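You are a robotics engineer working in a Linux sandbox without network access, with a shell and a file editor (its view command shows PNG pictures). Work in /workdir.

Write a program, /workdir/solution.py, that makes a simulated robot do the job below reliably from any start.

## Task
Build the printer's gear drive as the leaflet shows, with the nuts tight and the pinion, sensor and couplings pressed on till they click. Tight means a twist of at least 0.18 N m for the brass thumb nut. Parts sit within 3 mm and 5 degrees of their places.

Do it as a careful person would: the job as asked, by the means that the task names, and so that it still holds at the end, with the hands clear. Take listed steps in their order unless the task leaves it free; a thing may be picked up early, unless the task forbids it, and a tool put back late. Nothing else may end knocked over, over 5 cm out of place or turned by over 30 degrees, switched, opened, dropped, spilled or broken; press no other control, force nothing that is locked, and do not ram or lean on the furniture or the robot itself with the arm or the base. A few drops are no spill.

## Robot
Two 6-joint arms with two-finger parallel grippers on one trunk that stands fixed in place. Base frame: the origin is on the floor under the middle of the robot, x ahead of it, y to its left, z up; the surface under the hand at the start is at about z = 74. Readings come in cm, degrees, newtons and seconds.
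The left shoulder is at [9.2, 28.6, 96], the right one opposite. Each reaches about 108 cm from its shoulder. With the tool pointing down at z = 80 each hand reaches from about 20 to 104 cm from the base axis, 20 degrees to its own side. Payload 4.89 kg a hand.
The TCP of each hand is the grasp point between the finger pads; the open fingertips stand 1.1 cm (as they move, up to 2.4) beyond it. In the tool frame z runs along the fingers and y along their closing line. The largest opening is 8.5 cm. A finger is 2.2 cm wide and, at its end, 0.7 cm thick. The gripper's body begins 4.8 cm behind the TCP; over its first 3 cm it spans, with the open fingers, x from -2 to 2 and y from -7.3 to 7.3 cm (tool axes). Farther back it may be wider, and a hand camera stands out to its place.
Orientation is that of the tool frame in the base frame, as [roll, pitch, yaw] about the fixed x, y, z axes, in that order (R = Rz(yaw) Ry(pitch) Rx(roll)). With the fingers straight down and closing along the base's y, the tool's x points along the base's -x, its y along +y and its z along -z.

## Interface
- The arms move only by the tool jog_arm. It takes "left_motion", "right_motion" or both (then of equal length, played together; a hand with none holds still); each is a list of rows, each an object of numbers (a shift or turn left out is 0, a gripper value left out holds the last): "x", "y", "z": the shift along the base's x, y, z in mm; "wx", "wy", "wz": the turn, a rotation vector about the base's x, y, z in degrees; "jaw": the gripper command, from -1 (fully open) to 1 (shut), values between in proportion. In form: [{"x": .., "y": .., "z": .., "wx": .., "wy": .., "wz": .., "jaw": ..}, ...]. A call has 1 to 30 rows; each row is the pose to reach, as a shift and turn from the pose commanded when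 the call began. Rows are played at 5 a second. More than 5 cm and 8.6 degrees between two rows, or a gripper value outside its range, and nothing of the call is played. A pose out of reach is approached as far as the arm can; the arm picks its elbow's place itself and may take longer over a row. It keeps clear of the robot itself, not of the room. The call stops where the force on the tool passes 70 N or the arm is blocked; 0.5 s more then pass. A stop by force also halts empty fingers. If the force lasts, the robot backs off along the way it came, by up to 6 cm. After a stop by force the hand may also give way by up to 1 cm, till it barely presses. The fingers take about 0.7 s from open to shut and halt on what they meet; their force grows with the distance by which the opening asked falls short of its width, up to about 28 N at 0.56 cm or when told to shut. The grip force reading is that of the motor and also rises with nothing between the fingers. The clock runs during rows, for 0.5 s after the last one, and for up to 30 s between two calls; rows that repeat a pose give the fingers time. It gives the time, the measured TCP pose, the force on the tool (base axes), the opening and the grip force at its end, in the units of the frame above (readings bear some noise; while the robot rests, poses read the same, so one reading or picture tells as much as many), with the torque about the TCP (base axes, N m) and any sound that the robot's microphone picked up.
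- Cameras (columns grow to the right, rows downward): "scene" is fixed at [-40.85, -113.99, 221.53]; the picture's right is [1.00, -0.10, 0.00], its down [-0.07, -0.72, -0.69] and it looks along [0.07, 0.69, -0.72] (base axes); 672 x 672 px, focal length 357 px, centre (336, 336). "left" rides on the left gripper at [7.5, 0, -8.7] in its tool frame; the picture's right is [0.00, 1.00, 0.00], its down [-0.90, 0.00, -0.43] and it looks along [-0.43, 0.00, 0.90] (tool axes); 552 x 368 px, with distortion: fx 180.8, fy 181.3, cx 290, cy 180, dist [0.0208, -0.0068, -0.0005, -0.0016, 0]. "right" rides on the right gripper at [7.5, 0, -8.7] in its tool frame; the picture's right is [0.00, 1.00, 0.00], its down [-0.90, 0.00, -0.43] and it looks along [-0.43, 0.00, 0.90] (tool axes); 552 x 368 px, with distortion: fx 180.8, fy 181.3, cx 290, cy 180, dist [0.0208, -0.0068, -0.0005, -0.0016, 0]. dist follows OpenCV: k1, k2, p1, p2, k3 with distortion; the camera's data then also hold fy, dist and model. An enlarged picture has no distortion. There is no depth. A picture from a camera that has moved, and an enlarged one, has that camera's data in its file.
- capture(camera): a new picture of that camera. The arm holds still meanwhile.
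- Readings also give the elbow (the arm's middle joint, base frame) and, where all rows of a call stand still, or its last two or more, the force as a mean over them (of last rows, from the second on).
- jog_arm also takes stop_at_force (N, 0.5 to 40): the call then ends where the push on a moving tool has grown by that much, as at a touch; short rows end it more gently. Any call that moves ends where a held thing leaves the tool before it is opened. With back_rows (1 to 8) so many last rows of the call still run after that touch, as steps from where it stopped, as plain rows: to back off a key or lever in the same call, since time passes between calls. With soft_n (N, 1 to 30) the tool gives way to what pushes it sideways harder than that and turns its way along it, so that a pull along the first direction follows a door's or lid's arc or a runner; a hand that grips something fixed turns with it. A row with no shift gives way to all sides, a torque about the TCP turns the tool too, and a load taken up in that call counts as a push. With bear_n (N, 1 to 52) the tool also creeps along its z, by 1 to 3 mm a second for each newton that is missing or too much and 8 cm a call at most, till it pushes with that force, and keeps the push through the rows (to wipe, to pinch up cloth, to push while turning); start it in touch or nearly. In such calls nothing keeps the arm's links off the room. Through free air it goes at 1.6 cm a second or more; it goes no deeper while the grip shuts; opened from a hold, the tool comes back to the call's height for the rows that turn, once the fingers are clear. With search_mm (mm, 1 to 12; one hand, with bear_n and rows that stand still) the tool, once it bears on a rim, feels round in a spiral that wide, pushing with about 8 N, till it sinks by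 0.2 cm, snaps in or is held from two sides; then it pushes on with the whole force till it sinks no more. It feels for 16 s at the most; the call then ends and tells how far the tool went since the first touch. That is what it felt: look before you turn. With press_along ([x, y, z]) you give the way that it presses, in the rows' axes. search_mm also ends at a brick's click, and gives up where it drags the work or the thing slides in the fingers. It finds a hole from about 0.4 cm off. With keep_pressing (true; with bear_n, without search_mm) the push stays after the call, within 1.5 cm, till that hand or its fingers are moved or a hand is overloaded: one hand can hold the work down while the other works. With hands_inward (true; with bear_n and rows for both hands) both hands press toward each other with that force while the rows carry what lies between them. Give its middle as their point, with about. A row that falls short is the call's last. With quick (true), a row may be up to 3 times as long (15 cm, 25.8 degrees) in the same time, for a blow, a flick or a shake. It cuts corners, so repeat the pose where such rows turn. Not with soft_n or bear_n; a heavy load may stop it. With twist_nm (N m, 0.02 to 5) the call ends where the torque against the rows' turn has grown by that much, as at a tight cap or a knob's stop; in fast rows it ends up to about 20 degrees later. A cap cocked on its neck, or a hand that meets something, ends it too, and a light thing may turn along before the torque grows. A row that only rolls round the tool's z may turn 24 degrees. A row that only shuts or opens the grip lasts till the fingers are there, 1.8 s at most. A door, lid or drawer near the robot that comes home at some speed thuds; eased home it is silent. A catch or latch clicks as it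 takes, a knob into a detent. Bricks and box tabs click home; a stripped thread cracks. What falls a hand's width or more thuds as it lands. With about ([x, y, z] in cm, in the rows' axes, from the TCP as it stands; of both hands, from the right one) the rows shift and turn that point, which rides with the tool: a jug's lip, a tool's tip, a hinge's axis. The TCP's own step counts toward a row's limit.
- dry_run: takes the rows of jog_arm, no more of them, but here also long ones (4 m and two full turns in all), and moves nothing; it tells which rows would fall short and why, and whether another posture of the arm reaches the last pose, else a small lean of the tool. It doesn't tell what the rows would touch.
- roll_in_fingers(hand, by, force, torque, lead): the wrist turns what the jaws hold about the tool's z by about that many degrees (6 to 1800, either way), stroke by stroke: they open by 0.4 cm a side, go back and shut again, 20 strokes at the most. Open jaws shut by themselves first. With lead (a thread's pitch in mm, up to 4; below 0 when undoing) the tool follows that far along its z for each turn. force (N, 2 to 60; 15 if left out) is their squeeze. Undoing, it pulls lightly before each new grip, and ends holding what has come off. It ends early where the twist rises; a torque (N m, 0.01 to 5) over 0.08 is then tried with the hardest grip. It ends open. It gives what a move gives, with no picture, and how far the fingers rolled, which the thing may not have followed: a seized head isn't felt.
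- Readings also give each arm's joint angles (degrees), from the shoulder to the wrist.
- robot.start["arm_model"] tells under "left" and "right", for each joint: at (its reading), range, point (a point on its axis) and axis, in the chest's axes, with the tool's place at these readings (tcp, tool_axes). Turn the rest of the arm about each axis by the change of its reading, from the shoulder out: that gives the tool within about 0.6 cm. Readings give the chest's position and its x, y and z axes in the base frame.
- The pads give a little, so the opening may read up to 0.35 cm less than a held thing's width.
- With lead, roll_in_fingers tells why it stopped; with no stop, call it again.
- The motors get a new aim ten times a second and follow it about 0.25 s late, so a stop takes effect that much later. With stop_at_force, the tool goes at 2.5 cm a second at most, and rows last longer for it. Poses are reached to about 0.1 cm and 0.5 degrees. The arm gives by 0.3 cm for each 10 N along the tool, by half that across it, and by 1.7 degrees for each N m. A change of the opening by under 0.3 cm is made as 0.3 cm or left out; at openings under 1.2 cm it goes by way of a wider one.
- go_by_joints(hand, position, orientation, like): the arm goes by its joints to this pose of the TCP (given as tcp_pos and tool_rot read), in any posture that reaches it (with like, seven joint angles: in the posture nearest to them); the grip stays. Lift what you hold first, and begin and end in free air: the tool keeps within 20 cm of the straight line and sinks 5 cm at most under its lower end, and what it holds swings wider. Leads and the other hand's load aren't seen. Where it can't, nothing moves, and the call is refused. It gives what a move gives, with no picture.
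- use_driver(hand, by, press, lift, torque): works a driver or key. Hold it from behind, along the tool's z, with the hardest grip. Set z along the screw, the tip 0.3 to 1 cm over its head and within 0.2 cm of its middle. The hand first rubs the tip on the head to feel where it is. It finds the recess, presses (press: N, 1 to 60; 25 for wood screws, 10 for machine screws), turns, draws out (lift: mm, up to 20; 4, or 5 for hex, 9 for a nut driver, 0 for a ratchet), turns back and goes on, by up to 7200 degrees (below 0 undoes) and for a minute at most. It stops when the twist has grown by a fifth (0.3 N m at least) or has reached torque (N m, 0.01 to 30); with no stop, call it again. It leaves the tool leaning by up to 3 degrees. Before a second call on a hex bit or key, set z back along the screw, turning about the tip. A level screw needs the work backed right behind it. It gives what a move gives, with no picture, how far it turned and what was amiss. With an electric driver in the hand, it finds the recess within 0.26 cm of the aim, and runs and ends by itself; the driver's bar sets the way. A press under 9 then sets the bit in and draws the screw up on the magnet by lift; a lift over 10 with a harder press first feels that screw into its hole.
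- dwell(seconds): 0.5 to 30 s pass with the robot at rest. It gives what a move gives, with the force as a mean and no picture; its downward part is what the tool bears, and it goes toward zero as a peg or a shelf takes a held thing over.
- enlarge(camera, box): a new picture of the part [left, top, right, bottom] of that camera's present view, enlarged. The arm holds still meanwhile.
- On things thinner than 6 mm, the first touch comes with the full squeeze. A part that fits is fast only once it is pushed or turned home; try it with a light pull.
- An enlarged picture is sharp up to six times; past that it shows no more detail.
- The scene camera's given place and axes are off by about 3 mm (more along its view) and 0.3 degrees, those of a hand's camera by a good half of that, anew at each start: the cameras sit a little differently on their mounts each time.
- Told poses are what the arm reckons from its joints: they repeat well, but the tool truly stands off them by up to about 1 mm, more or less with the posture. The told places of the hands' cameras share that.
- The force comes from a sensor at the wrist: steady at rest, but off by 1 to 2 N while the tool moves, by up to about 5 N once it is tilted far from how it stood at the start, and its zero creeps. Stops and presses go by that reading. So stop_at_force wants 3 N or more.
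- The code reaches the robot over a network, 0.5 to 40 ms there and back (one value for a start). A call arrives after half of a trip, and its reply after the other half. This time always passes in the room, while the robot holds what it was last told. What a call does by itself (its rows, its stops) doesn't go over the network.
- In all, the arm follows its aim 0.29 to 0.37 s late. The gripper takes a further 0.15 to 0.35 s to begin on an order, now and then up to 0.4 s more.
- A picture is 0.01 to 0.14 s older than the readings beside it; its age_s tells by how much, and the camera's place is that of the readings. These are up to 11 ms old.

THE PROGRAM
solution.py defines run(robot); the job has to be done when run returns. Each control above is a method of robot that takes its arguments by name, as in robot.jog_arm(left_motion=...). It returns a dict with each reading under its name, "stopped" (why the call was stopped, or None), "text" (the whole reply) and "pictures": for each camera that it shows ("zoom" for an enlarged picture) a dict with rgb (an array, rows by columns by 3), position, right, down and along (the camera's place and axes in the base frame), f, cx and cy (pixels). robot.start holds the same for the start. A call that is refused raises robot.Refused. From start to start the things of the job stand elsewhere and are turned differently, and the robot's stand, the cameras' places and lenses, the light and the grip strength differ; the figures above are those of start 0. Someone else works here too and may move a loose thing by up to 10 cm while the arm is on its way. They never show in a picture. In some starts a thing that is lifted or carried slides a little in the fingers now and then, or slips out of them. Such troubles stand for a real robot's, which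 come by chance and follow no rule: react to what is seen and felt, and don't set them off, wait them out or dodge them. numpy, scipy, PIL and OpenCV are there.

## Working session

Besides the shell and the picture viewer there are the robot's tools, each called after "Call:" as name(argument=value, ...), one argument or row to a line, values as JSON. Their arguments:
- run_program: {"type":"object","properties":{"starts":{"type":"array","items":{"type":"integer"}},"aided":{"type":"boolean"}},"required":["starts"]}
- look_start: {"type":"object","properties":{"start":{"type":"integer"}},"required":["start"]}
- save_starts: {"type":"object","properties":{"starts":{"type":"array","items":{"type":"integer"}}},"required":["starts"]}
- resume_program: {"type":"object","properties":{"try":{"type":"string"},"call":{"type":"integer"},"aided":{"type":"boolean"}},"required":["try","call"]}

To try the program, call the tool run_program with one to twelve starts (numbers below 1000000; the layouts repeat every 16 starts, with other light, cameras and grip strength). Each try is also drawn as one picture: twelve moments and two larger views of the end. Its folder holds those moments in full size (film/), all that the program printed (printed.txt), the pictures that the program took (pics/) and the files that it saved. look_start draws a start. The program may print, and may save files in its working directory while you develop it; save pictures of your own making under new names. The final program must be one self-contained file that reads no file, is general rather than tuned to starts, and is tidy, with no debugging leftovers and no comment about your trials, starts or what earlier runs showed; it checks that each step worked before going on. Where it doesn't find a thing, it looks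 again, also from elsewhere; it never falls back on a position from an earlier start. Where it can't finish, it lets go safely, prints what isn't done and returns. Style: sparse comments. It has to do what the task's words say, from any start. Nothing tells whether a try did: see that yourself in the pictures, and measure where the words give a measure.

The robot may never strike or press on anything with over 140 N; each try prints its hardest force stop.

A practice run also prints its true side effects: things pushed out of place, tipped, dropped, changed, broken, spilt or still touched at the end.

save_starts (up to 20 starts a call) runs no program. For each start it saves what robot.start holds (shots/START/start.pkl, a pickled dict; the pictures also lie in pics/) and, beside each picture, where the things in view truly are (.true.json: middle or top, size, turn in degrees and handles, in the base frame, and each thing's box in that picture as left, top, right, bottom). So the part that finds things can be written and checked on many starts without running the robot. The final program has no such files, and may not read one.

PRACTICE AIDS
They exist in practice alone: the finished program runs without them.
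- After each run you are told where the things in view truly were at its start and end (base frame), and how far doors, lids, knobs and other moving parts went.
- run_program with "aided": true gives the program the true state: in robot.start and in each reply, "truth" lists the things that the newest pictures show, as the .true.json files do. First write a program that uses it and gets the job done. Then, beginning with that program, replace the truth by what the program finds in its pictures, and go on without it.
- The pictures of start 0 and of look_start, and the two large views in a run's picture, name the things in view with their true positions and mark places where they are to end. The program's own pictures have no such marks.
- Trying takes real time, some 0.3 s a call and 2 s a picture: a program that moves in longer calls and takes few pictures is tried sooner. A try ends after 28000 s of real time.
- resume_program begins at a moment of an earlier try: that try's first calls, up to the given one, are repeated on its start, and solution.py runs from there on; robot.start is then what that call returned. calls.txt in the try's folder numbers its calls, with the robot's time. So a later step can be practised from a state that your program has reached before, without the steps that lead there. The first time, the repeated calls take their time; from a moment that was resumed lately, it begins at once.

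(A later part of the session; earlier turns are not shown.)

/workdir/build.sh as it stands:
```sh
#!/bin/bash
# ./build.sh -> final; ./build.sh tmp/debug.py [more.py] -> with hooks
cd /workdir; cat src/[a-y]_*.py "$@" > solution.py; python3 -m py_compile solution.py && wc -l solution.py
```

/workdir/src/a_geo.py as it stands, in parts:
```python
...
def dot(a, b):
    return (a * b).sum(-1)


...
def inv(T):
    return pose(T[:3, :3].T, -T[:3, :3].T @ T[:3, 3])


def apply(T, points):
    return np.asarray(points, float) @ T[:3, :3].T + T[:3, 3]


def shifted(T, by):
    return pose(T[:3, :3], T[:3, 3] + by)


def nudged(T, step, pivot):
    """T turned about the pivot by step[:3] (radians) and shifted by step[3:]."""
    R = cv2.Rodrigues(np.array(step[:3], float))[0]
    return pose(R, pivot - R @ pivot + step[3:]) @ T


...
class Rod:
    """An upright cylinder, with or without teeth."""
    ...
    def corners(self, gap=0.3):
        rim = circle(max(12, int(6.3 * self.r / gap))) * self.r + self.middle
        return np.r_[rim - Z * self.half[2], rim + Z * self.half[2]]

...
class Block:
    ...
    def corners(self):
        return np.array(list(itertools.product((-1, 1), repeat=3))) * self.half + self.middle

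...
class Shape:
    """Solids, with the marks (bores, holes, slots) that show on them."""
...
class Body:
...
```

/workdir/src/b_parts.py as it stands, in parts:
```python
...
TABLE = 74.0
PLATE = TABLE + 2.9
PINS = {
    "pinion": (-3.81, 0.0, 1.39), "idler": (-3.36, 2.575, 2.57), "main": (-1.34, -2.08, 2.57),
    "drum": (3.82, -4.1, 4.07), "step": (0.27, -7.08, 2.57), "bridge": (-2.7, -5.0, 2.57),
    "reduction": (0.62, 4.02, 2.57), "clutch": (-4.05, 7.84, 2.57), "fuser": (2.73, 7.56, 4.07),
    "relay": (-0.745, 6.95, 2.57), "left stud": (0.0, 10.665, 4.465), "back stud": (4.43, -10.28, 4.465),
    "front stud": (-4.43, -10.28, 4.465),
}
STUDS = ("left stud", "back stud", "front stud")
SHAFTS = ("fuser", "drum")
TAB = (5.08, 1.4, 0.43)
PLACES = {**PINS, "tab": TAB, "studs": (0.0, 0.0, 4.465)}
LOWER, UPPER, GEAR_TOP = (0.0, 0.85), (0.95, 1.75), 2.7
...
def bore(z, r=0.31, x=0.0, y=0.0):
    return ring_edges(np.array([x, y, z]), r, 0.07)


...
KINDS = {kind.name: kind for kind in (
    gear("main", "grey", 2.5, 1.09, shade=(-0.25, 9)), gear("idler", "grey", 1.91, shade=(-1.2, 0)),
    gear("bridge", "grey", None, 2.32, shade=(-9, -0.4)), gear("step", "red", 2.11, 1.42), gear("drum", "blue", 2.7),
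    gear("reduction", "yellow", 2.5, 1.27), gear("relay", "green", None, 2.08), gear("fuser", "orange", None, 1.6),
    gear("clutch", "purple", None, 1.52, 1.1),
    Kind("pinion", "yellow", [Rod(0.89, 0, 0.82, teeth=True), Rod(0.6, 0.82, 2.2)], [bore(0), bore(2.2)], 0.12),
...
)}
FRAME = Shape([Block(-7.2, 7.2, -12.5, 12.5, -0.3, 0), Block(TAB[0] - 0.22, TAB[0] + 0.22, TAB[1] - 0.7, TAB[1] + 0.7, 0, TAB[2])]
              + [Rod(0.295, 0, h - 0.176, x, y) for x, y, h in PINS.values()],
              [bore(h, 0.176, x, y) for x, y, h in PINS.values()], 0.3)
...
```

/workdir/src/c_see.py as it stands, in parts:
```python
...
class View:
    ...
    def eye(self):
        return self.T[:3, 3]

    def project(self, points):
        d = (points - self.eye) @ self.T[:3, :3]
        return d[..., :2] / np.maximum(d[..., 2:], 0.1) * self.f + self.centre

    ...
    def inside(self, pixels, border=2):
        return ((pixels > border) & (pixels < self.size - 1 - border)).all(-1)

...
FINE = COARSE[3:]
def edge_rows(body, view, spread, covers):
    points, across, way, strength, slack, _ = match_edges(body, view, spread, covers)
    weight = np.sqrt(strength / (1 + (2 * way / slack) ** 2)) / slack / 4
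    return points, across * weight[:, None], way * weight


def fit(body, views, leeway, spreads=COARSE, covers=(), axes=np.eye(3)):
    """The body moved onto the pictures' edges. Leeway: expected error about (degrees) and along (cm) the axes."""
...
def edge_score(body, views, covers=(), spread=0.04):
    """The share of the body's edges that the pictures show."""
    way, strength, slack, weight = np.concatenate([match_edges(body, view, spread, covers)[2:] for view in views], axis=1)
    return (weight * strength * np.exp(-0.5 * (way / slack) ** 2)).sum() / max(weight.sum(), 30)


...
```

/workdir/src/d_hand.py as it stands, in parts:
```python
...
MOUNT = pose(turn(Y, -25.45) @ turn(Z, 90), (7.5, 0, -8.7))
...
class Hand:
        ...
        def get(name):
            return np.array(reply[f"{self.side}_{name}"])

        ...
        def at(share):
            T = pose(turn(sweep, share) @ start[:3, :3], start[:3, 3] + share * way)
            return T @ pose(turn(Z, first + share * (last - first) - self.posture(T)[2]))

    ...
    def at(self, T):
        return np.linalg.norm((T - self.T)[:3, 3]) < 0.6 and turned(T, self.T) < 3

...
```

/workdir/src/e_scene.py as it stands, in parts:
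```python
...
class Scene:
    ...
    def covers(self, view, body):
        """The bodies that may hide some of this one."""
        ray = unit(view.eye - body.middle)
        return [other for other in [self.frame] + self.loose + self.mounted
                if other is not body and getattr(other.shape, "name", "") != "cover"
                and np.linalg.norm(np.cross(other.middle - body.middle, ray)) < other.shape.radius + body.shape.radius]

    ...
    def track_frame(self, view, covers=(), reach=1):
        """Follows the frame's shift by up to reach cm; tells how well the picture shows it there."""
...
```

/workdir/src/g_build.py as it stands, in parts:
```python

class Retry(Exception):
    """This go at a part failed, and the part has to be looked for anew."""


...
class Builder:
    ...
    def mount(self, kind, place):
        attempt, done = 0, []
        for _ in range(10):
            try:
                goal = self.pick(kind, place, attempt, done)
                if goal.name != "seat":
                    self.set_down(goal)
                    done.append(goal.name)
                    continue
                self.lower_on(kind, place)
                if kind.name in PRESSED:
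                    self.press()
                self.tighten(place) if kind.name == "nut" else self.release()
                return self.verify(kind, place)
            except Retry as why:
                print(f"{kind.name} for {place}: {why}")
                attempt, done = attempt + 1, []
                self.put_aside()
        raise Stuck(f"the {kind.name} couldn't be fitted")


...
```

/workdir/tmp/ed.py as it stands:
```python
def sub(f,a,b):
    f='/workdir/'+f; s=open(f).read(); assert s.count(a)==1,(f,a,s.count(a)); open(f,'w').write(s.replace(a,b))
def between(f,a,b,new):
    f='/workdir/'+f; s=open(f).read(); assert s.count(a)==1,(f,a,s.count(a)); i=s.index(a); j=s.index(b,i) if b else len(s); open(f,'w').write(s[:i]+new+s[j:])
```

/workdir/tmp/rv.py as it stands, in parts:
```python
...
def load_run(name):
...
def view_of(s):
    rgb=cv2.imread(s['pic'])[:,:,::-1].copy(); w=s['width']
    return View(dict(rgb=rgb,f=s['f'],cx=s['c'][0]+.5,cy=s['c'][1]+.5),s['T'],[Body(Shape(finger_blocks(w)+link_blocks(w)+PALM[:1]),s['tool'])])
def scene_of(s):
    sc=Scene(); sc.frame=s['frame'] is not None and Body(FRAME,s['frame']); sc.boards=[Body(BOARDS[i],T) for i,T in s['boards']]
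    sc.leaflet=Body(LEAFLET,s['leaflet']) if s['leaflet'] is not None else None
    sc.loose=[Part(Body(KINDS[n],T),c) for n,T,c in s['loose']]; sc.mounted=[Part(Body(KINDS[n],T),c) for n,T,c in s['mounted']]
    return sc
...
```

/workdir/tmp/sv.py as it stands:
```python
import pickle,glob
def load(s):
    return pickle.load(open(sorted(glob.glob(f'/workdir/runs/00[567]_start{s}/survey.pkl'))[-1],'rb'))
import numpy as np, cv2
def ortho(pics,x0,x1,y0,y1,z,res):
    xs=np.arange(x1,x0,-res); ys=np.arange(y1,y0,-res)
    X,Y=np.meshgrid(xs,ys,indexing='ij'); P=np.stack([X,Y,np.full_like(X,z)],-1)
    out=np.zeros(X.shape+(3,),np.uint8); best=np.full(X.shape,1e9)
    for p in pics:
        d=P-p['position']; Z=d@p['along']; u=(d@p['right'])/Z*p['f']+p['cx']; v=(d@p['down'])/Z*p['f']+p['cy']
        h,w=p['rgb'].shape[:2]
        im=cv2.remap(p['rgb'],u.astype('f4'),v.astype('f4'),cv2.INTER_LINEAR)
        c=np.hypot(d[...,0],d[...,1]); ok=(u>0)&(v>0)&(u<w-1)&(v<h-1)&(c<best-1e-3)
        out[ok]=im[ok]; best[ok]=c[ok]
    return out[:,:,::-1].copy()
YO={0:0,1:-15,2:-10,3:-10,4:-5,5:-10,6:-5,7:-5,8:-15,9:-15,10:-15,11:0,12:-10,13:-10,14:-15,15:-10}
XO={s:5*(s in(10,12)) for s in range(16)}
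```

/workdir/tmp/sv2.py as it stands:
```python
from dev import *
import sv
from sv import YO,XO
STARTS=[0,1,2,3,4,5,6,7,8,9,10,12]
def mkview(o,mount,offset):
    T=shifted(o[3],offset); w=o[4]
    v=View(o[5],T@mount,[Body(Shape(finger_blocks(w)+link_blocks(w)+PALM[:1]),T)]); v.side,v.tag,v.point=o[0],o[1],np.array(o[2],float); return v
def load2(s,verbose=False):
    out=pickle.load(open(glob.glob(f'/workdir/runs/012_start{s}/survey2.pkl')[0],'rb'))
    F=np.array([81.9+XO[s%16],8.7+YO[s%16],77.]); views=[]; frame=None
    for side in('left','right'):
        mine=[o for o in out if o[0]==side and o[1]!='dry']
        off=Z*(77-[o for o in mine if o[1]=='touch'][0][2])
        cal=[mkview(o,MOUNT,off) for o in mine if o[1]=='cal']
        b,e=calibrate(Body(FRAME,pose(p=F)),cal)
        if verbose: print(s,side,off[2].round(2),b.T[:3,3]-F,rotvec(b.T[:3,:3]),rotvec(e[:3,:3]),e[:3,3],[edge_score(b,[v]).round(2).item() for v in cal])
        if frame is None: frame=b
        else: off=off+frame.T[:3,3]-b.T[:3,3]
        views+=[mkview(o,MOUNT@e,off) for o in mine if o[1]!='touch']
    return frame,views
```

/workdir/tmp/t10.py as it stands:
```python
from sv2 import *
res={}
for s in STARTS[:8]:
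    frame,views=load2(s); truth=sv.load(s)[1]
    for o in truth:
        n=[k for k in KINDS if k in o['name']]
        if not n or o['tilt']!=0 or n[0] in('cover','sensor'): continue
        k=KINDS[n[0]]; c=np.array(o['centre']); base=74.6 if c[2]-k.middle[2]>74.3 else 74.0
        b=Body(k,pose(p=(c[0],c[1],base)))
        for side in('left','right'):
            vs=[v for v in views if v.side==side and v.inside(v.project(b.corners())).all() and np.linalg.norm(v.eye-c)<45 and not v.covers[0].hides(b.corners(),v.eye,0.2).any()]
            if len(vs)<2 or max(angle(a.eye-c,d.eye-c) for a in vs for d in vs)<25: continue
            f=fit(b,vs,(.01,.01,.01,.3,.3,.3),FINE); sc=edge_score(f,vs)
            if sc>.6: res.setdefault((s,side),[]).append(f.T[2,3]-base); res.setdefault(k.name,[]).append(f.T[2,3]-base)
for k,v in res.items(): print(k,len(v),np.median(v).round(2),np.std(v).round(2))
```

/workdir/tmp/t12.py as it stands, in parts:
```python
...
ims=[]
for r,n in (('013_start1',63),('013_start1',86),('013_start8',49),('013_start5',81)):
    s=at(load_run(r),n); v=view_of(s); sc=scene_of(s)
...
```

View /workdir/tmp/m0.png

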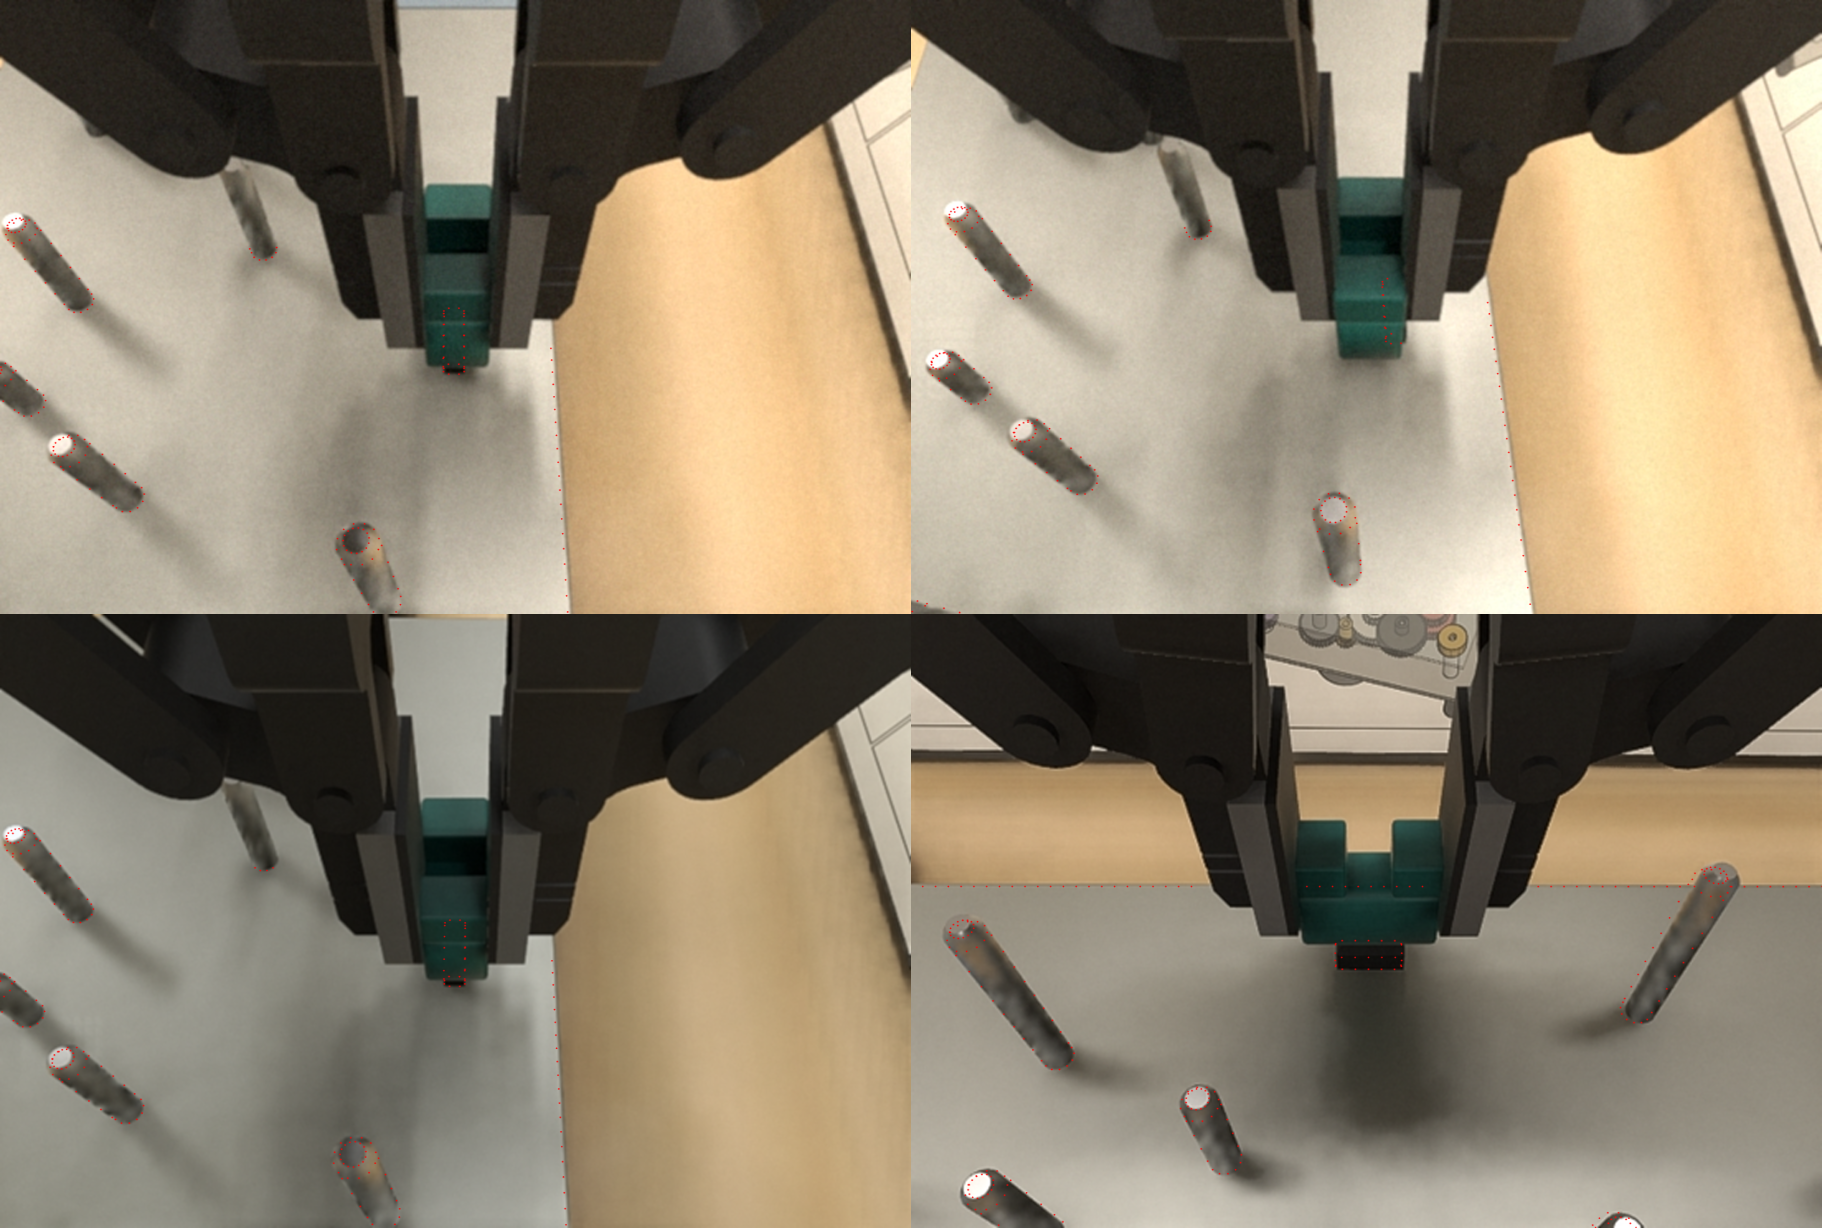

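```bash
cd /workdir/tmp; sed -i 's/PLATE = TABLE + 2.9/PLATE = TABLE + 3.0/' ../src/b_parts.py; cat > t13.py <<'EOF'
from sv2 import *
PL=Shape(FRAME.solids[:1],gap=.3)
class PinShape(Shape): pass
PI=Shape(FRAME.solids[1:],FRAME.marks,.2)
for s in STARTS[:5]:
    frame,views=load2(s)
    for side in('left','right'):
        vs=[v for v in views if v.side==side and v.inside(v.project(frame.corners())).mean()>.7]
        out=[]
        for v in vs:
            a=fit(Body(PL,frame.T),[v],(.001,.001,1,.3,.3,1),FINE); b=fit(Body(PI,frame.T),[v],(.001,.001,1,.3,.3,1),FINE)
            out.append(f"{v.tag[0]} d{np.linalg.norm(v.eye-frame.middle):.0f} {a.T[2,3]-77:+.2f} {b.T[2,3]-77:+.2f}")
        print(s,side,' | '.join(out))
for r,ns in (('013_start1',(63,86,109)),('013_start8',(49,)),('013_start5',(81,104))):
    import rv
    st=rv.load_run(r)
    for n in ns:
        s=rv.at(st,n); v=rv.view_of(s); sc=rv.scene_of(s); c=[Body(KINDS[s['load']],s['tool']@s['rel'])]; sc.track_frame(v,c)
        b=fit(Body(PI,sc.frame.T),[v],(.001,.001,1,.3,.3,1),FINE,c); print(r,n,round(np.linalg.norm(v.eye-sc.frame.middle)),(b.T[:3,3]-sc.frame.T[:3,3]).round(2),edge_score(b,[v],c).round(2))
EOF
python3 t13.py
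```

```text
0 left f d35 -0.02 +0.00 | c d22 -0.02 +0.02 | c d22 +0.01 +0.03 | c d22 -0.05 +0.02 | s d33 -0.00 -0.03
0 right f d34 -0.12 -0.06 | c d22 -0.01 +0.01 | c d22 -0.00 +0.01 | c d22 +0.01 +0.02
1 left f d34 -0.17 -0.05 | c d22 -0.09 -0.02 | c d23 -0.03 +0.03 | c d22 -0.02 +0.03
1 right f d34 -0.08 -0.08 | c d22 -0.01 +0.00 | c d22 -0.01 +0.01 | c d22 -0.05 +0.01 | s d34 -0.03 -0.04
2 left f d34 -0.04 -0.06 | c d22 -0.04 -0.00 | c d22 -0.02 +0.00 | c d22 -0.02 +0.00
2 right f d33 -0.02 -0.04 | c d22 +0.01 -0.01 | c d22 -0.00 -0.01 | c d22 -0.00 +0.02 | s d35 +0.07 -0.02
3 left f d34 -0.08 -0.04 | c d22 -0.05 +0.01 | c d22 +0.01 +0.03 | c d22 -0.02 +0.03
3 right f d33 -0.03 -0.03 | c d22 -0.00 +0.02 | c d22 +0.04 +0.05 | c d22 +0.03 +0.06 | s d35 -0.05 +0.02
4 left f d34 -0.07 -0.09 | c d22 -0.02 +0.01 | c d22 -0.02 -0.01 | c d23 -0.03 -0.01 | s d35 +0.00 -0.03
4 right f d34 -0.10 -0.06 | c d22 -0.03 -0.01 | c d22 -0.04 -0.02 | c d22 -0.04 -0.01
013_start1 63 14 [ 0.02 -0.03  0.14] 0.74
013_start1 86 14 [ 0.02 -0.03  0.14] 0.75
013_start1 109 15 [ 0.05 -0.07  0.17] 0.74
013_start8 49 15 [ 0.01 -0.02  0.09] 0.67
013_start5 81 11 [-0.07 -0.04  0.18] 0.77
013_start5 104 12 [-0.08 -0.04  0.16] 0.76
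```

```bash
cd /workdir/tmp; cat > t14.py <<'EOF'
from sv2 import *
import rv
def ba(frame,views,free):
    # params: frame 6, mount 6, f scale, xy scale, height scale, pin radius
    frame=Body(frame.shape,frame.T); moved=np.zeros(15); err=np.eye(4)
    sig=np.r_[np.radians([.05,.05,10]),2,2,.005,np.radians([.3]*3),[.5]*3,[.05 if f else 1e-6 for f in free]]
    stiff=1/sig
    for spread in (.1,.07,.05,.035,.025,.025,.025):
        k=1+moved[13]; h=1+moved[14]
        frame.shape=Shape([Block(-7.2*k,7.2*k,-12.5*k,12.5*k,-.3,0)]+[Rod(.295,0,z*h-.176,x*k,y*k) for x,y,z in PINS.values()],[bore(z*h,.176,x*k,y*k) for x,y,z in PINS.values()],.3)
        rows,gaps=[np.diag(stiff)],[-stiff*moved]
        for v in views:
            P,A,w=edge_rows(frame,v,spread,()); R=v.T[:3,:3]; d=(P-v.eye); lat=d-np.outer(d@R[:,2],R[:,2]); L=P-frame.T[:3,3]
            rows.append(np.c_[np.cross(P-frame.middle,A),A,-np.cross(d,A)@R,-A@R,dot(lat,A),dot(L*[1,1,0],A),np.maximum(L[:,2],0)*A[:,2]]); gaps.append(w)
        step=np.linalg.lstsq(np.concatenate(rows),np.concatenate(gaps),rcond=None)[0]
        frame.T=nudged(frame.T,step[:6],frame.T[:3,3]); ch=nudged(np.eye(4),step[6:12],np.zeros(3)); err=err@ch; moved+=step
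        for v in views: v.T=v.T@ch; v.f*=1+step[12]
    return moved,(MOUNT[:3,:3]@err[:3,3]),[edge_score(frame,[v]).round(2).item() for v in views]
for r,n in (('013_start1',63),('013_start8',49),('013_start5',81)):
  for free in ((0,0,0),(1,0,0),(0,1,1),(1,1,1)):
    st=rv.load_run(r); last=rv.at(st,n); mount=inv(last['tool'])@last['T']; F=rv.at(st,41)['frame']
    off=Z*.05
    vs=[]
    for s in st:
        if s['side']!='right' or s['n']>n: continue
        v=rv.view_of(s)
        if s['n']<=39: v.T=shifted(s['tool'],off)@mount
        if s['load']: v.covers.append(Body(KINDS[s['load']],s['tool']@s['rel']))
        if v.inside(v.project(apply(F,FRAME.corners))).mean()>.2: vs.append(v)
    m,e,sc=ba(Body(FRAME,F),vs,free); print(r,free,(100*m[12:]).round(2),e.round(2),sc)
EOF
python3 t14.py
```

```text
013_start1 (0, 0, 0) [-0. -0.  0.] [-0.02  0.07  0.  ] [0.69, 0.69, 0.77, 0.76, 0.75, 0.41]
013_start1 (1, 0, 0) [-0.09 -0.    0.  ] [-0.03  0.07  0.02] [0.69, 0.68, 0.77, 0.76, 0.75, 0.41]
013_start1 (0, 1, 1) [ 0.   -0.66 -0.3 ] [0.02 0.04 0.16] [0.72, 0.71, 0.78, 0.76, 0.76, 0.53]
013_start1 (1, 1, 1) [ 0.15 -0.66 -0.31] [0.02 0.04 0.13] [0.73, 0.72, 0.77, 0.76, 0.76, 0.52]
013_start8 (0, 0, 0) [ 0. -0.  0.] [0.08 0.   0.09] [0.76, 0.69, 0.82, 0.78, 0.77, 0.49]
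013_start8 (1, 0, 0) [ 0.17 -0.    0.  ] [0.09 0.   0.05] [0.76, 0.69, 0.82, 0.78, 0.77, 0.48]
013_start8 (0, 1, 1) [ 0.   -0.44 -0.04] [ 0.1  -0.01  0.19] [0.78, 0.72, 0.82, 0.78, 0.77, 0.68]
013_start8 (1, 1, 1) [ 0.37 -0.54 -0.12] [ 0.12 -0.02  0.14] [0.79, 0.73, 0.82, 0.79, 0.77, 0.69]Traceback (most recent call last):
  File "/workdir/tmp/t14.py", line 29, in <module>
    if v.inside(v.project(apply(F,FRAME.corners))).mean()>.2: vs.append(v)
                          ~~~~~^^^^^^^^^^^^^^^^^
  File "/workdir/src/a_geo.py", line 57, in apply
    return np.asarray(points, float) @ T[:3, :3].T + T[:3, 3]
                                       ~^^^^^^^^
TypeError: 'NoneType' object is not subscriptable
```

```bash
cd /workdir; python3 - <<'EOF'
import json,glob
seen={}
for f in glob.glob('shots/*/pics/*.true.json')+glob.glob('shots/*/*.true.json'):
    d=json.load(open(f)); d=d if isinstance(d,list) else d.get('things',d)
    for o in d:
        seen.setdefault(o['name'],set()).add(str(o.get('size')))
for k,v in seen.items(): print(k,sorted(v)[:4])
print(o)
EOF
cd tmp; sed -i "s/F=rv.at(st,41)\['frame'\]/F=last['frame']; n0=min(s['n'] for s in st if s['loose'])/; s/s\['n'\]<=39/s['n']<n0/; s/for free in ((0,0,0),(1,0,0),(0,1,1),(1,1,1))/for free in ((0,1,1),(1,1,1))/; s/('013_start1',63),('013_start8',49),//; s/('013_start5',81))/('013_start5',81),)/" t14.py; python3 t14.py
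```

```text
main gear ['[4.7, 4.7, 2.7]']
bridge gear ['[4.3, 4.3, 2.7]']
step gear ['[3.9, 3.9, 2.7]']
drum gear ['[5.1, 5.1, 2.7]']
idler gear ['[3.5, 3.5, 2.7]']
reduction gear ['[4.7, 4.7, 2.7]']
relay gear ['[3.9, 3.9, 2.7]']
clutch gear ['[2.7, 2.7, 2.7]']
gear cover ['[23.6, 12.0, 2.3]']
spacer sleeve ['[1.4, 1.4, 2.8]']
brass thumb nut ['[2.6, 2.6, 1.5]']
drive coupling ['[1.8, 1.8, 1.4]']
fuser gear ['[2.9, 2.9, 2.7]']
{'name': 'brass thumb nut', 'centre': [61.4, -36.4, 74.7], 'size': [2.6, 2.6, 1.5], 'yaw': 119.0, 'tilt': 0, 'foot_top_z': [74.0, 75.5]}
013_start5 (0, 1, 1) [ 0.   -0.54  0.22] [-0.04 -0.01  0.1 ] [0.8, 0.76, 0.71, 0.69, 0.8, 0.8, 0.78, 0.32]
013_start5 (1, 1, 1) [ 0.02 -0.54  0.31] [-0.04 -0.01  0.1 ] [0.8, 0.76, 0.71, 0.69, 0.8, 0.8, 0.78, 0.32]
```

```bash
cd /workdir/tmp; python3 - <<'EOF'
from ed import *
from dev import *
k=.994
P={n:(round(x*k,2),round(y*k,2),h) for n,(x,y,h) in PINS.items()}
print(P)
between('src/b_parts.py','PINS = {','STUDS =','''PINS = {
    "pinion": (-3.79, 0.0, 1.39), "idler": (-3.34, 2.56, 2.57), "main": (-1.33, -2.07, 2.57),
    "drum": (3.8, -4.08, 4.07), "step": (0.27, -7.04, 2.57), "bridge": (-2.68, -4.97, 2.57),
    "reduction": (0.62, 4.0, 2.57), "clutch": (-4.03, 7.79, 2.57), "fuser": (2.71, 7.51, 4.07),
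    "relay": (-0.74, 6.91, 2.57), "left stud": (0.0, 10.6, 4.47), "back stud": (4.4, -10.22, 4.47),
    "front stud": (-4.4, -10.22, 4.47),
}
''')
sub('src/b_parts.py','TAB = (5.08, 1.4, 0.43)','TAB = (5.05, 1.39, 0.43)')
sub('src/b_parts.py','(0.0, 0.0, 4.465)','(0.0, 0.0, 4.47)')
sub('src/b_parts.py','Block(-7.2, 7.2, -12.5, 12.5, -0.3, 0)','Block(-7.16, 7.16, -12.43, 12.43, -0.3, 0)')
EOF
python3 t10.py | tr '\n' ';'; echo; python3 t13.py | head -4
```

```text
{'pinion': (-3.79, 0.0, 1.39), 'idler': (-3.34, 2.56, 2.57), 'main': (-1.33, -2.07, 2.57), 'drum': (3.8, -4.08, 4.07), 'step': (0.27, -7.04, 2.57), 'bridge': (-2.68, -4.97, 2.57), 'reduction': (0.62, 4.0, 2.57), 'clutch': (-4.03, 7.79, 2.57), 'fuser': (2.71, 7.51, 4.07), 'relay': (-0.74, 6.91, 2.57), 'left stud': (0.0, 10.6, 4.465), 'back stud': (4.4, -10.22, 4.465), 'front stud': (-4.4, -10.22, 4.465)}
(0, 'left') 3 0.02 0.01;drum 8 0.05 0.05;clutch 8 0.05 0.02;(0, 'right') 7 0.04 0.02;sleeve 19 0.05 0.03;nut 23 0.02 0.03;coupling 9 0.04 0.03;(1, 'left') 6 0.05 0.02;main 4 0.03 0.03;bridge 3 0.07 0.01;idler 3 0.05 0.03;reduction 3 0.04 0.03;(1, 'right') 6 0.02 0.03;(2, 'left') 4 0.01 0.03;relay 2 0.01 0.0;(2, 'right') 6 0.02 0.02;(3, 'left') 4 0.06 0.02;(3, 'right') 7 0.05 0.02;(4, 'left') 6 0.0 0.03;step 2 0.0 0.01;(4, 'right') 6 -0.0 0.02;(5, 'left') 5 0.04 0.03;(5, 'right') 4 0.07 0.03;(6, 'left') 4 0.06 0.02;fuser 2 0.02 0.01;(6, 'right') 6 0.06 0.04;(7, 'left') 4 0.02 0.04;(7, 'right') 8 0.06 0.04;
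0 left f d34 +0.04 +0.05 | c d22 -0.02 +0.01 | c d22 +0.02 +0.03 | c d22 -0.04 +0.02 | s d33 +0.05 +0.03
0 right f d34 -0.06 -0.03 | c d22 +0.00 +0.01 | c d22 +0.01 +0.01 | c d22 +0.02 +0.01
1 left f d34 -0.10 +0.01 | c d22 -0.08 -0.01 | c d22 -0.02 +0.03 | c d22 -0.01 +0.03
1 right f d34 -0.04 -0.03 | c d22 -0.00 +0.00 | c d22 -0.00 +0.01 | c d22 -0.05 +0.02 | s d33 +0.03 +0.00
```

```bash
cd /workdir/tmp; python3 - <<'EOF'
from ed import *
sub('src/g_build.py','for _ in range(10):','for _ in range(ATTEMPTS):')
sub('src/g_build.py','\n\nclass Retry(','\n\nATTEMPTS = 10\n\n\nclass Retry(')
EOF
cat > x2.py <<'EOF'

ATTEMPTS = 4
LIMIT[0] = 3600
_mount = Builder.mount
def _skip(b, k, p):
    try: _mount(b, k, p)
    except Stuck as e: print("SKIP", e)
Builder.mount = _skip
EOF
cd ..; ./build.sh tmp/debug.py tmp/x2.py; cd tmp; python3 fake.py 0 | tail -3
```

```text
1474 solution.py
coupling for drum: it didn't click
STUCK the coupling couldn't be fitted
  rows time 1627 cpu 33
```

Call:
run_program(
  starts=[0,1,5,8,12,2],
)

```text
start 0: the program ran to its end; ended at 1732 s after 628 calls; force stops 0; side effects: none; picture: runs/014_start0/film.png
truly, at the start (base frame, cm): main gear middle [80.0, 35.3, 75.9], turned 99.0 degrees; bridge gear middle [71.4, 44.9, 75.9], turned -163.0 degrees; step gear middle [82.3, 25.7, 75.9], turned 82.0 degrees; drum gear middle [73.0, 29.4, 75.9], turned -90.0 degrees; idler gear middle [69.8, 53.0, 75.6], turned 83.0 degrees; reduction gear middle [90.1, 42.0, 75.9], turned -93.0 degrees; relay gear middle [91.3, 51.3, 75.9], turned 54.0 degrees; fuser gear middle [84.7, 44.9, 75.9], turned 8.0 degrees; clutch gear middle [73.0, 38.2, 75.9], turned -90.0 degrees; gear cover middle [87.4, -20.8, 76.5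], turned -90.0 degrees; spacer sleeve middle [76.7, -28.4, 76.0], turned 38.0 degrees; spacer sleeve middle [77.5, -11.8, 76.0], turned 71.0 degrees; spacer sleeve middle [75.2, -20.8, 76.0], turned -127.0 degrees; brass thumb nut middle [71.6, -10.0, 75.3], turned -90.0 degrees; brass thumb nut middle [51.7, -11.7, 74.7], turned 169.0 degrees; brass thumb nut middle [57.7, -24.2, 74.7], turned 70.0 degrees
truly, at the end (base frame, cm): main gear middle [80.3, 6.3, 78.3], turned 97.0 degrees; bridge gear middle [78.9, 3.5, 78.3], turned -124.0 degrees; step gear middle [81.8, 1.3, 78.3], turned 64.0 degrees; drum gear middle [85.4, 4.2, 78.3], turned -89.0 degrees; idler gear middle [78.4, 11.0, 78.3], turned 20.0 degrees; reduction gear middle [82.4, 12.3, 78.3], turned -156.0 degrees; relay gear middle [81.1, 15.2, 78.3], turned 51.0 degrees; fuser gear middle [84.6, 15.7, 78.3], turned 5.0 degrees; clutch gear middle [77.9, 16.2, 78.3], turned -87.0 degrees; gear cover middle [81.6, 8.3, 80.9], turned -92.0 degrees; spacer sleeve middle [77.0, -1.7, 78.4], turned 36.0 degrees; spacer sleeve middle [82.0, 18.9, 78.4], turned 116.0 degrees; spacer sleeve middle [85.8, -2.0, 78.4], turned -112.0 degrees; brass thumb nut middle [82.0, 18.9, 80.8], turned -137.0 degrees; brass thumb nut middle [77.0, -1.8, 80.8], turned 153.0 degrees; brass thumb nut middle [85.8, -2.0, 80.8], turned 57.0 degrees
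sleeve for back stud: it isn't seen in its place
sleeve for back stud: it didn't go on
sleeve for back stud: it didn't go on
sleeve for back stud: it didn't go on
SKIP the sleeve couldn't be fitted
sleeve for front stud: it isn't seen in its place
sleeve for front stud: it wasn't found
sleeve for front stud: it wasn't found
sleeve for front stud: it isn't where it was seen
SKIP the sleeve couldn't be fitted

start 1: the program ran to its end; ended at 1805 s after 631 calls; force stops 0; side effects: none; picture: runs/014_start1/film.png
truly, at the start (base frame, cm): main gear middle [77.9, 23.7, 75.9], turned -62.0 degrees; bridge gear middle [69.3, 32.7, 75.9], turned -118.0 degrees; step gear middle [92.6, 13.8, 75.9], turned -110.0 degrees; drum gear middle [73.0, 14.4, 75.9], turned -90.0 degrees; idler gear middle [76.2, 34.7, 75.9], turned -177.0 degrees; reduction gear middle [90.6, 29.0, 75.9], turned 64.0 degrees; relay gear middle [81.4, 14.4, 75.9], turned -90.0 degrees; fuser gear middle [81.7, 37.4, 75.3], turned 7.0 degrees; clutch gear middle [71.5, 25.5, 75.9], turned 127.0 degrees; gear cover middle [89.1, -39.5, 76.5], turned -91.0 degrees; spacer sleeve middle [76.1, -39.6, 76.0], turned -68.0 degrees; spacer sleeve middle [73.1, -44.8, 76.0], turned 152.0 degrees; spacer sleeve middle [78.2, -29.6, 76.0], turned 108.0 degrees; brass thumb nut middle [71.6, -25.0, 75.3], turned -90.0 degrees; brass thumb nut middle [71.6, -30.8, 75.3], turned -90.0 degrees; brass thumb nut middle [61.4, -36.4, 74.7], turned 119.0 degrees
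truly, at the end (base frame, cm): main gear middle [80.0, -8.5, 78.3], turned -53.0 degrees; bridge gear middle [78.6, -11.4, 78.3], turned 169.0 degrees; step gear middle [81.5, -13.5, 78.3], turned -171.0 degrees; drum gear middle [85.1, -10.7, 78.3], turned -103.0 degrees; idler gear middle [78.1, -3.9, 78.3], turned 121.0 degrees; reduction gear middle [82.1, -2.5, 78.3], turned 94.0 degrees; relay gear middle [80.8, 0.4, 78.3], turned -146.0 degrees; fuser gear middle [84.2, 0.9, 78.3], turned 10.0 degrees; clutch gear middle [77.5, 1.3, 78.3], turned 126.0 degrees; gear cover middle [81.3, -6.4, 80.9], turned -91.0 degrees; spacer sleeve middle [76.8, -16.6, 78.4], turned -67.0 degrees; spacer sleeve middle [81.6, 4.0, 78.4], turned 169.0 degrees; brass thumb nut middle [85.5, -16.8, 80.8], turned -122.0 degrees; brass thumb nut middle [81.6, 4.1, 80.8], turned -106.0 degrees; brass thumb nut middle [76.7, -16.6, 80.8], turned -66.0 degrees; motor pinion middle [77.6, -6.4, 78.1], turned -174.0 degrees
step for step: it can't be brought to its place as it is held
coupling for fuser: it isn't seen in its place
coupling for fuser: it didn't go on
coupling for fuser: it didn't click
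coupling for fuser: it didn't click
SKIP the coupling couldn't be fitted
coupling for drum: it didn't click
coupling for drum: it isn't seen in its place
coupling for drum: it wasn't found
coupling for drum: it wasn't found
SKIP the coupling couldn't be fitted
^^^^^^^^^^^^^^
  File "solution.py", line 580, in move
    if self.jog(poses[:n], width, **options)["stopped"] or not self.at(poses[n - 1]):
       ~~~~~~~~^^^^^^^^^^^^^^^^^^^^^^^^^^^^^
  File "solution.py", line 573, in jog
    return self.note(self.robot.jog_arm(**{self.side + "_motion": rows}, **options))
                     ~~~~~~~~~~~~~~~~~~^^^^^^^^^^^^^^^^^^^^^^^^^^^^^^^^^^^^^^^^^^^^
  File "solution.py", line 1425, in call
    if time.time() - _T0 > LIMIT[0]: raise RuntimeError('time limit')
                                     ^^^^^^^^^^^^^^^^^^^^^^^^^^^^^^^^
RuntimeError: time limit

start 5: the program ran to its end; ended at 72 s after 55 calls; force stops 0; side effects: none; picture: runs/014_start5/film.png
truly, at the start (base frame, cm): main gear middle [78.6, 29.4, 75.9], turned -8.0 degrees; bridge gear middle [70.0, 39.6, 75.9], turned -139.0 degrees; step gear middle [91.0, 14.8, 75.9], turned -176.0 degrees; drum gear middle [73.0, 19.4, 75.9], turned -90.0 degrees; idler gear middle [90.7, 34.1, 75.9], turned -176.0 degrees; reduction gear middle [89.8, 28.2, 75.9], turned -90.0 degrees; relay gear middle [81.8, 22.6, 75.9], turned 33.0 degrees; fuser gear middle [83.4, 38.8, 75.9], turned -52.0 degrees; clutch gear middle [71.2, 25.0, 75.9], turned 174.0 degrees; gear cover middle [87.4, -30.8, 76.5], turned -90.0 degrees; spacer sleeve middle [73.2, -30.2, 76.0], turned 127.0 degrees; spacer sleeve middle [81.3, -15.0, 74.6], turned -6.0 degrees; spacer sleeve middle [78.1, -46.9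, 74.6], turned 177.0 degrees; brass thumb nut middle [71.6, -20.0, 75.3], turned -90.0 degrees; brass thumb nut middle [71.6, -25.8, 75.3], turned -90.0 degrees; brass thumb nut middle [64.1, -33.9, 74.7], turned 5.0 degrees
truly, at the end (base frame, cm): main gear middle [78.6, 29.4, 75.9], turned -8.0 degrees; bridge gear middle [70.0, 39.6, 75.9], turned -139.0 degrees; step gear middle [91.0, 14.8, 75.9], turned -176.0 degrees; drum gear middle [73.0, 19.4, 75.9], turned -90.0 degrees; idler gear middle [90.7, 34.1, 75.9], turned -176.0 degrees; reduction gear middle [89.8, 28.2, 75.9], turned -90.0 degrees; relay gear middle [81.8, 22.6, 75.9], turned 33.0 degrees; fuser gear middle [83.4, 38.8, 75.9], turned -52.0 degrees; clutch gear middle [71.2, 25.0, 75.9], turned 174.0 degrees; gear cover middle [87.4, -30.8, 76.5], turned -90.0 degrees; spacer sleeve middle [73.2, -30.2, 76.0], turned 127.0 degrees; spacer sleeve middle [81.3, -15.0, 74.6], turned -6.0 degrees; spacer sleeve middle [78.1, -46.9, 74.6], turned 177.0 degrees; brass thumb nut middle [71.6, -20.0, 75.3], turned -90.0 degrees; brass thumb nut middle [71.6, -25.8, 75.3], turned -90.0 degrees; brass thumb nut middle [64.1, -33.9, 74.7], turned 5.0 degrees
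Stopped: the frame wasn't found. Not done: sensor (tab), pinion (pinion), idler (idler), main (main), drum (drum), step (step), bridge (bridge), reduction (reduction), clutch (clutch), fuser (fuser), relay (relay), sleeve (left stud), sleeve (back stud), sleeve (front stud), cover (studs), nut (left stud), nut (back stud), nut (front stud), coupling (fuser), coupling (drum)

start 8: the program ran to its end; ended at 1407 s after 445 calls; force stops 0; side effects: none; picture: runs/014_start8/film.png
truly, at the start (base frame, cm): main gear middle [80.6, 27.8, 75.9], turned -142.0 degrees; bridge gear middle [71.3, 35.8, 75.9], turned 44.0 degrees; step gear middle [83.9, 11.8, 75.9], turned -173.0 degrees; drum gear middle [74.3, 15.3, 75.9], turned -88.0 degrees; idler gear middle [84.5, 37.6, 75.9], turned 76.0 degrees; reduction gear middle [93.5, 36.0, 75.9], turned 159.0 degrees; relay gear middle [82.4, 18.3, 75.9], turned 74.0 degrees; fuser gear middle [93.3, 14.2, 75.9], turned 47.0 degrees; clutch gear middle [67.5, 26.1, 75.3], turned -74.0 degrees; gear cover middle [87.4, -35.8, 76.5], turned -90.0 degrees; spacer sleeve middle [73.0, -30.6, 76.0], turned -79.0 degrees; spacer sleeve middle [77.9, -26.9, 76.0], turned 48.0 degrees; spacer sleeve middle [77.2, -34.2, 76.0], turned -90.0 degrees; brass thumb nut middle [75.8, -21.4, 74.8], turned -171.0 degrees; brass thumb nut middle [59.3, -31.7, 74.7], turned 0.0 degrees; brass thumb nut middle [68.0, -47.9, 75.0], turned 162.0 degrees
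truly, at the end (base frame, cm): main gear middle [80.4, -8.3, 78.3], turned -142.0 degrees; bridge gear middle [79.1, -11.2, 78.3], turned -48.0 degrees; step gear middle [82.0, -13.3, 78.3], turned 158.0 degrees; drum gear middle [85.5, -10.3, 78.3], turned -55.0 degrees; idler gear middle [78.4, -3.7, 78.3], turned 13.0 degrees; reduction gear middle [82.3, -2.2, 78.3], turned 175.0 degrees; relay gear middle [81.0, 0.6, 78.3], turned 32.0 degrees; fuser gear middle [84.4, 1.3, 78.3], turned 50.0 degrees; clutch gear middle [77.7, 1.5, 78.3], turned -65.0 degrees; gear cover middle [81.7, -6.3, 80.9], turned -90.0 degrees; spacer sleeve middle [81.7, 4.4, 78.4], turned -17.0 degrees; spacer sleeve middle [86.2, -16.4, 78.4], turned 41.0 degrees; spacer sleeve middle [77.4, -16.4, 78.4], turned -140.0 degrees; brass thumb nut middle [86.2, -16.4, 80.8], turned 96.0 degrees; brass thumb nut middle [81.7, 4.4, 80.8], turned -16.0 degrees; brass thumb nut middle [77.4, -16.5, 80.8], turned 167.0 degrees
step for step: it can't be brought to its place as it is held
sleeve for back stud: it slipped out of the fingers

start 12: the program ran to its end; ended at 1845 s after 632 calls; force stops 0; side effects: none; picture: runs/014_start12/film.png
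truly, at the start (base frame, cm): main gear middle [86.1, 34.4, 75.9], turned 171.0 degrees; bridge gear middle [78.0, 37.0, 75.9], turned -90.0 degrees; step gear middle [93.0, 34.4, 75.9], turned -93.0 degrees; drum gear middle [78.0, 19.4, 75.9], turned -90.0 degrees; idler gear middle [100.1, 38.3, 75.7], turned 174.0 degrees; reduction gear middle [93.8, 41.4, 75.9], turned 103.0 degrees; relay gear middle [89.0, 26.3, 75.9], turned 37.0 degrees; fuser gear middle [85.2, 45.1, 75.3], turned -162.0 degrees; clutch gear middle [80.2, 26.7, 75.9], turned -10.0 degrees; gear cover middle [92.4, -30.8, 76.5], turned -90.0 degrees; spacer sleeve middle [79.0, -32.2, 76.0], turned 90.0 degrees; spacer sleeve middle [83.1, -27.8, 76.0], turned -127.0 degrees; spacer sleeve middle [89.9, -15.0, 74.6], turned 6.0 degrees; brass thumb nut middle [82.3, -17.9, 75.3], turned 77.0 degrees; brass thumb nut middle [76.6, -25.8, 75.3], turned -90.0 degrees; brass thumb nut middle [61.3, -36.7, 74.7], turned -114.0 degrees
truly, at the end (base frame, cm): main gear middle [85.4, -3.3, 78.3], turned 171.0 degrees; bridge gear middle [84.0, -6.1, 78.3], turned -140.0 degrees; step gear middle [86.9, -8.2, 78.3], turned -169.0 degrees; drum gear middle [90.5, -5.3, 78.3], turned -99.0 degrees; idler gear middle [83.4, 1.4, 78.3], turned 114.0 degrees; reduction gear middle [87.4, 2.8, 78.3], turned 99.0 degrees; relay gear middle [86.1, 5.7, 78.3], turned -45.0 degrees; fuser gear middle [89.5, 6.2, 78.3], turned -133.0 degrees; clutch gear middle [82.8, 6.6, 78.3], turned -12.0 degrees; gear cover middle [86.7, -1.3, 80.9], turned -91.0 degrees; spacer sleeve middle [91.0, -11.5, 78.4], turned 81.0 degrees; spacer sleeve middle [86.9, 9.4, 78.4], turned -40.0 degrees; brass thumb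 nut middle [91.0, -11.5, 80.8], turned 4.0 degrees; brass thumb nut middle [86.9, 9.4, 81.3], turned 64.0 degrees; brass thumb nut middle [82.2, -11.4, 80.8], turned 138.0 degrees; drive coupling middle [89.5, 6.2, 80.8], turned 6.0 degrees
sensor for tab: it can't be brought to its place as it is held
sensor for tab: it can't be brought to its place as it is held
sensor for tab: it can't be brought to its place as it is held
pinion for pinion: it slipped out of the fingers
bridge for bridge: it slipped out of the fingers
nut for left stud: it isn't seen in its place
nut for left stud: it didn't go on
nut for left stud: it didn't go on
nut for left stud: it didn't go on
SKIP the nut couldn't be fitted
nut for front stud: it slipped out of the fingers
coupling for fuser: it can't be brought to its place as it is held
coupling for drum: it isn't seen in its place
coupling for drum: it isn't where it was seen
coupling for drum: it isn't where it was seen
coupling for drum: it isn't where it was seen
SKIP the coupling couldn't be fitted

start 2: the program ran to its end; ended at 1412 s after 476 calls; force stops 0; side effects: none; picture: runs/014_start2/film.png
truly, at the start (base frame, cm): main gear middle [89.2, 22.2, 75.9], turned -172.0 degrees; bridge gear middle [74.3, 36.7, 76.0], turned -74.0 degrees; step gear middle [89.7, 15.8, 75.9], turned -179.0 degrees; drum gear middle [73.0, 19.4, 75.9], turned -90.0 degrees; idler gear middle [84.1, 30.8, 75.9], turned -52.0 degrees; reduction gear middle [94.6, 30.2, 75.8], turned 70.0 degrees; relay gear middle [81.2, 16.4, 75.9], turned -52.0 degrees; fuser gear middle [82.0, 22.9, 75.9], turned -24.0 degrees; clutch gear middle [75.0, 28.5, 75.9], turned 28.0 degrees; gear cover middle [93.3, -35.5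, 76.3], turned 4.0 degrees; spacer sleeve middle [88.4, -16.1, 74.6], turned 179.0 degrees; spacer sleeve middle [78.6, -21.3, 76.0], turned 64.0 degrees; spacer sleeve middle [87.9, -22.9, 76.0], turned -132.0 degrees; brass thumb nut middle [71.6, -21.0, 75.3], turned -89.0 degrees; brass thumb nut middle [71.7, -26.8, 75.3], turned -89.0 degrees; brass thumb nut middle [59.4, -37.6, 74.7], turned 18.0 degrees
truly, at the end (base frame, cm): main gear middle [80.2, -3.4, 78.3], turned -132.0 degrees; bridge gear middle [78.8, -6.2, 78.3], turned -137.0 degrees; step gear middle [81.7, -8.3, 78.3], turned 124.0 degrees; drum gear middle [85.3, -5.4, 78.3], turned -121.0 degrees; idler gear middle [78.2, 1.3, 78.3], turned -114.0 degrees; reduction gear middle [82.2, 2.7, 78.3], turned 51.0 degrees; relay gear middle [80.9, 5.6, 78.3], turned -98.0 degrees; fuser gear middle [84.4, 6.1, 78.3], turned -25.0 degrees; clutch gear middle [77.7, 6.5, 78.3], turned 27.0 degrees; gear cover middle [81.5, -1.4, 80.9], turned -91.0 degrees; spacer sleeve middle [77.0, -11.5, 78.4], turned 144.0 degrees; spacer sleeve middle [81.7, 9.3, 78.4], turned 125.0 degrees; spacer sleeve middle [85.8, -11.6, 78.4], turned -163.0 degrees; brass thumb nut middle [81.7, 9.3, 80.8], turned -78.0 degrees; brass thumb nut middle [85.8, -11.6, 80.8], turned -135.0 degrees; brass thumb nut middle [77.0, -11.5, 80.8], turned 32.0 degrees
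reduction for reduction: it slipped out of the fingers
cover for studs: it isn't where it was seen
nut for front stud: it slipped out of the fingers
```

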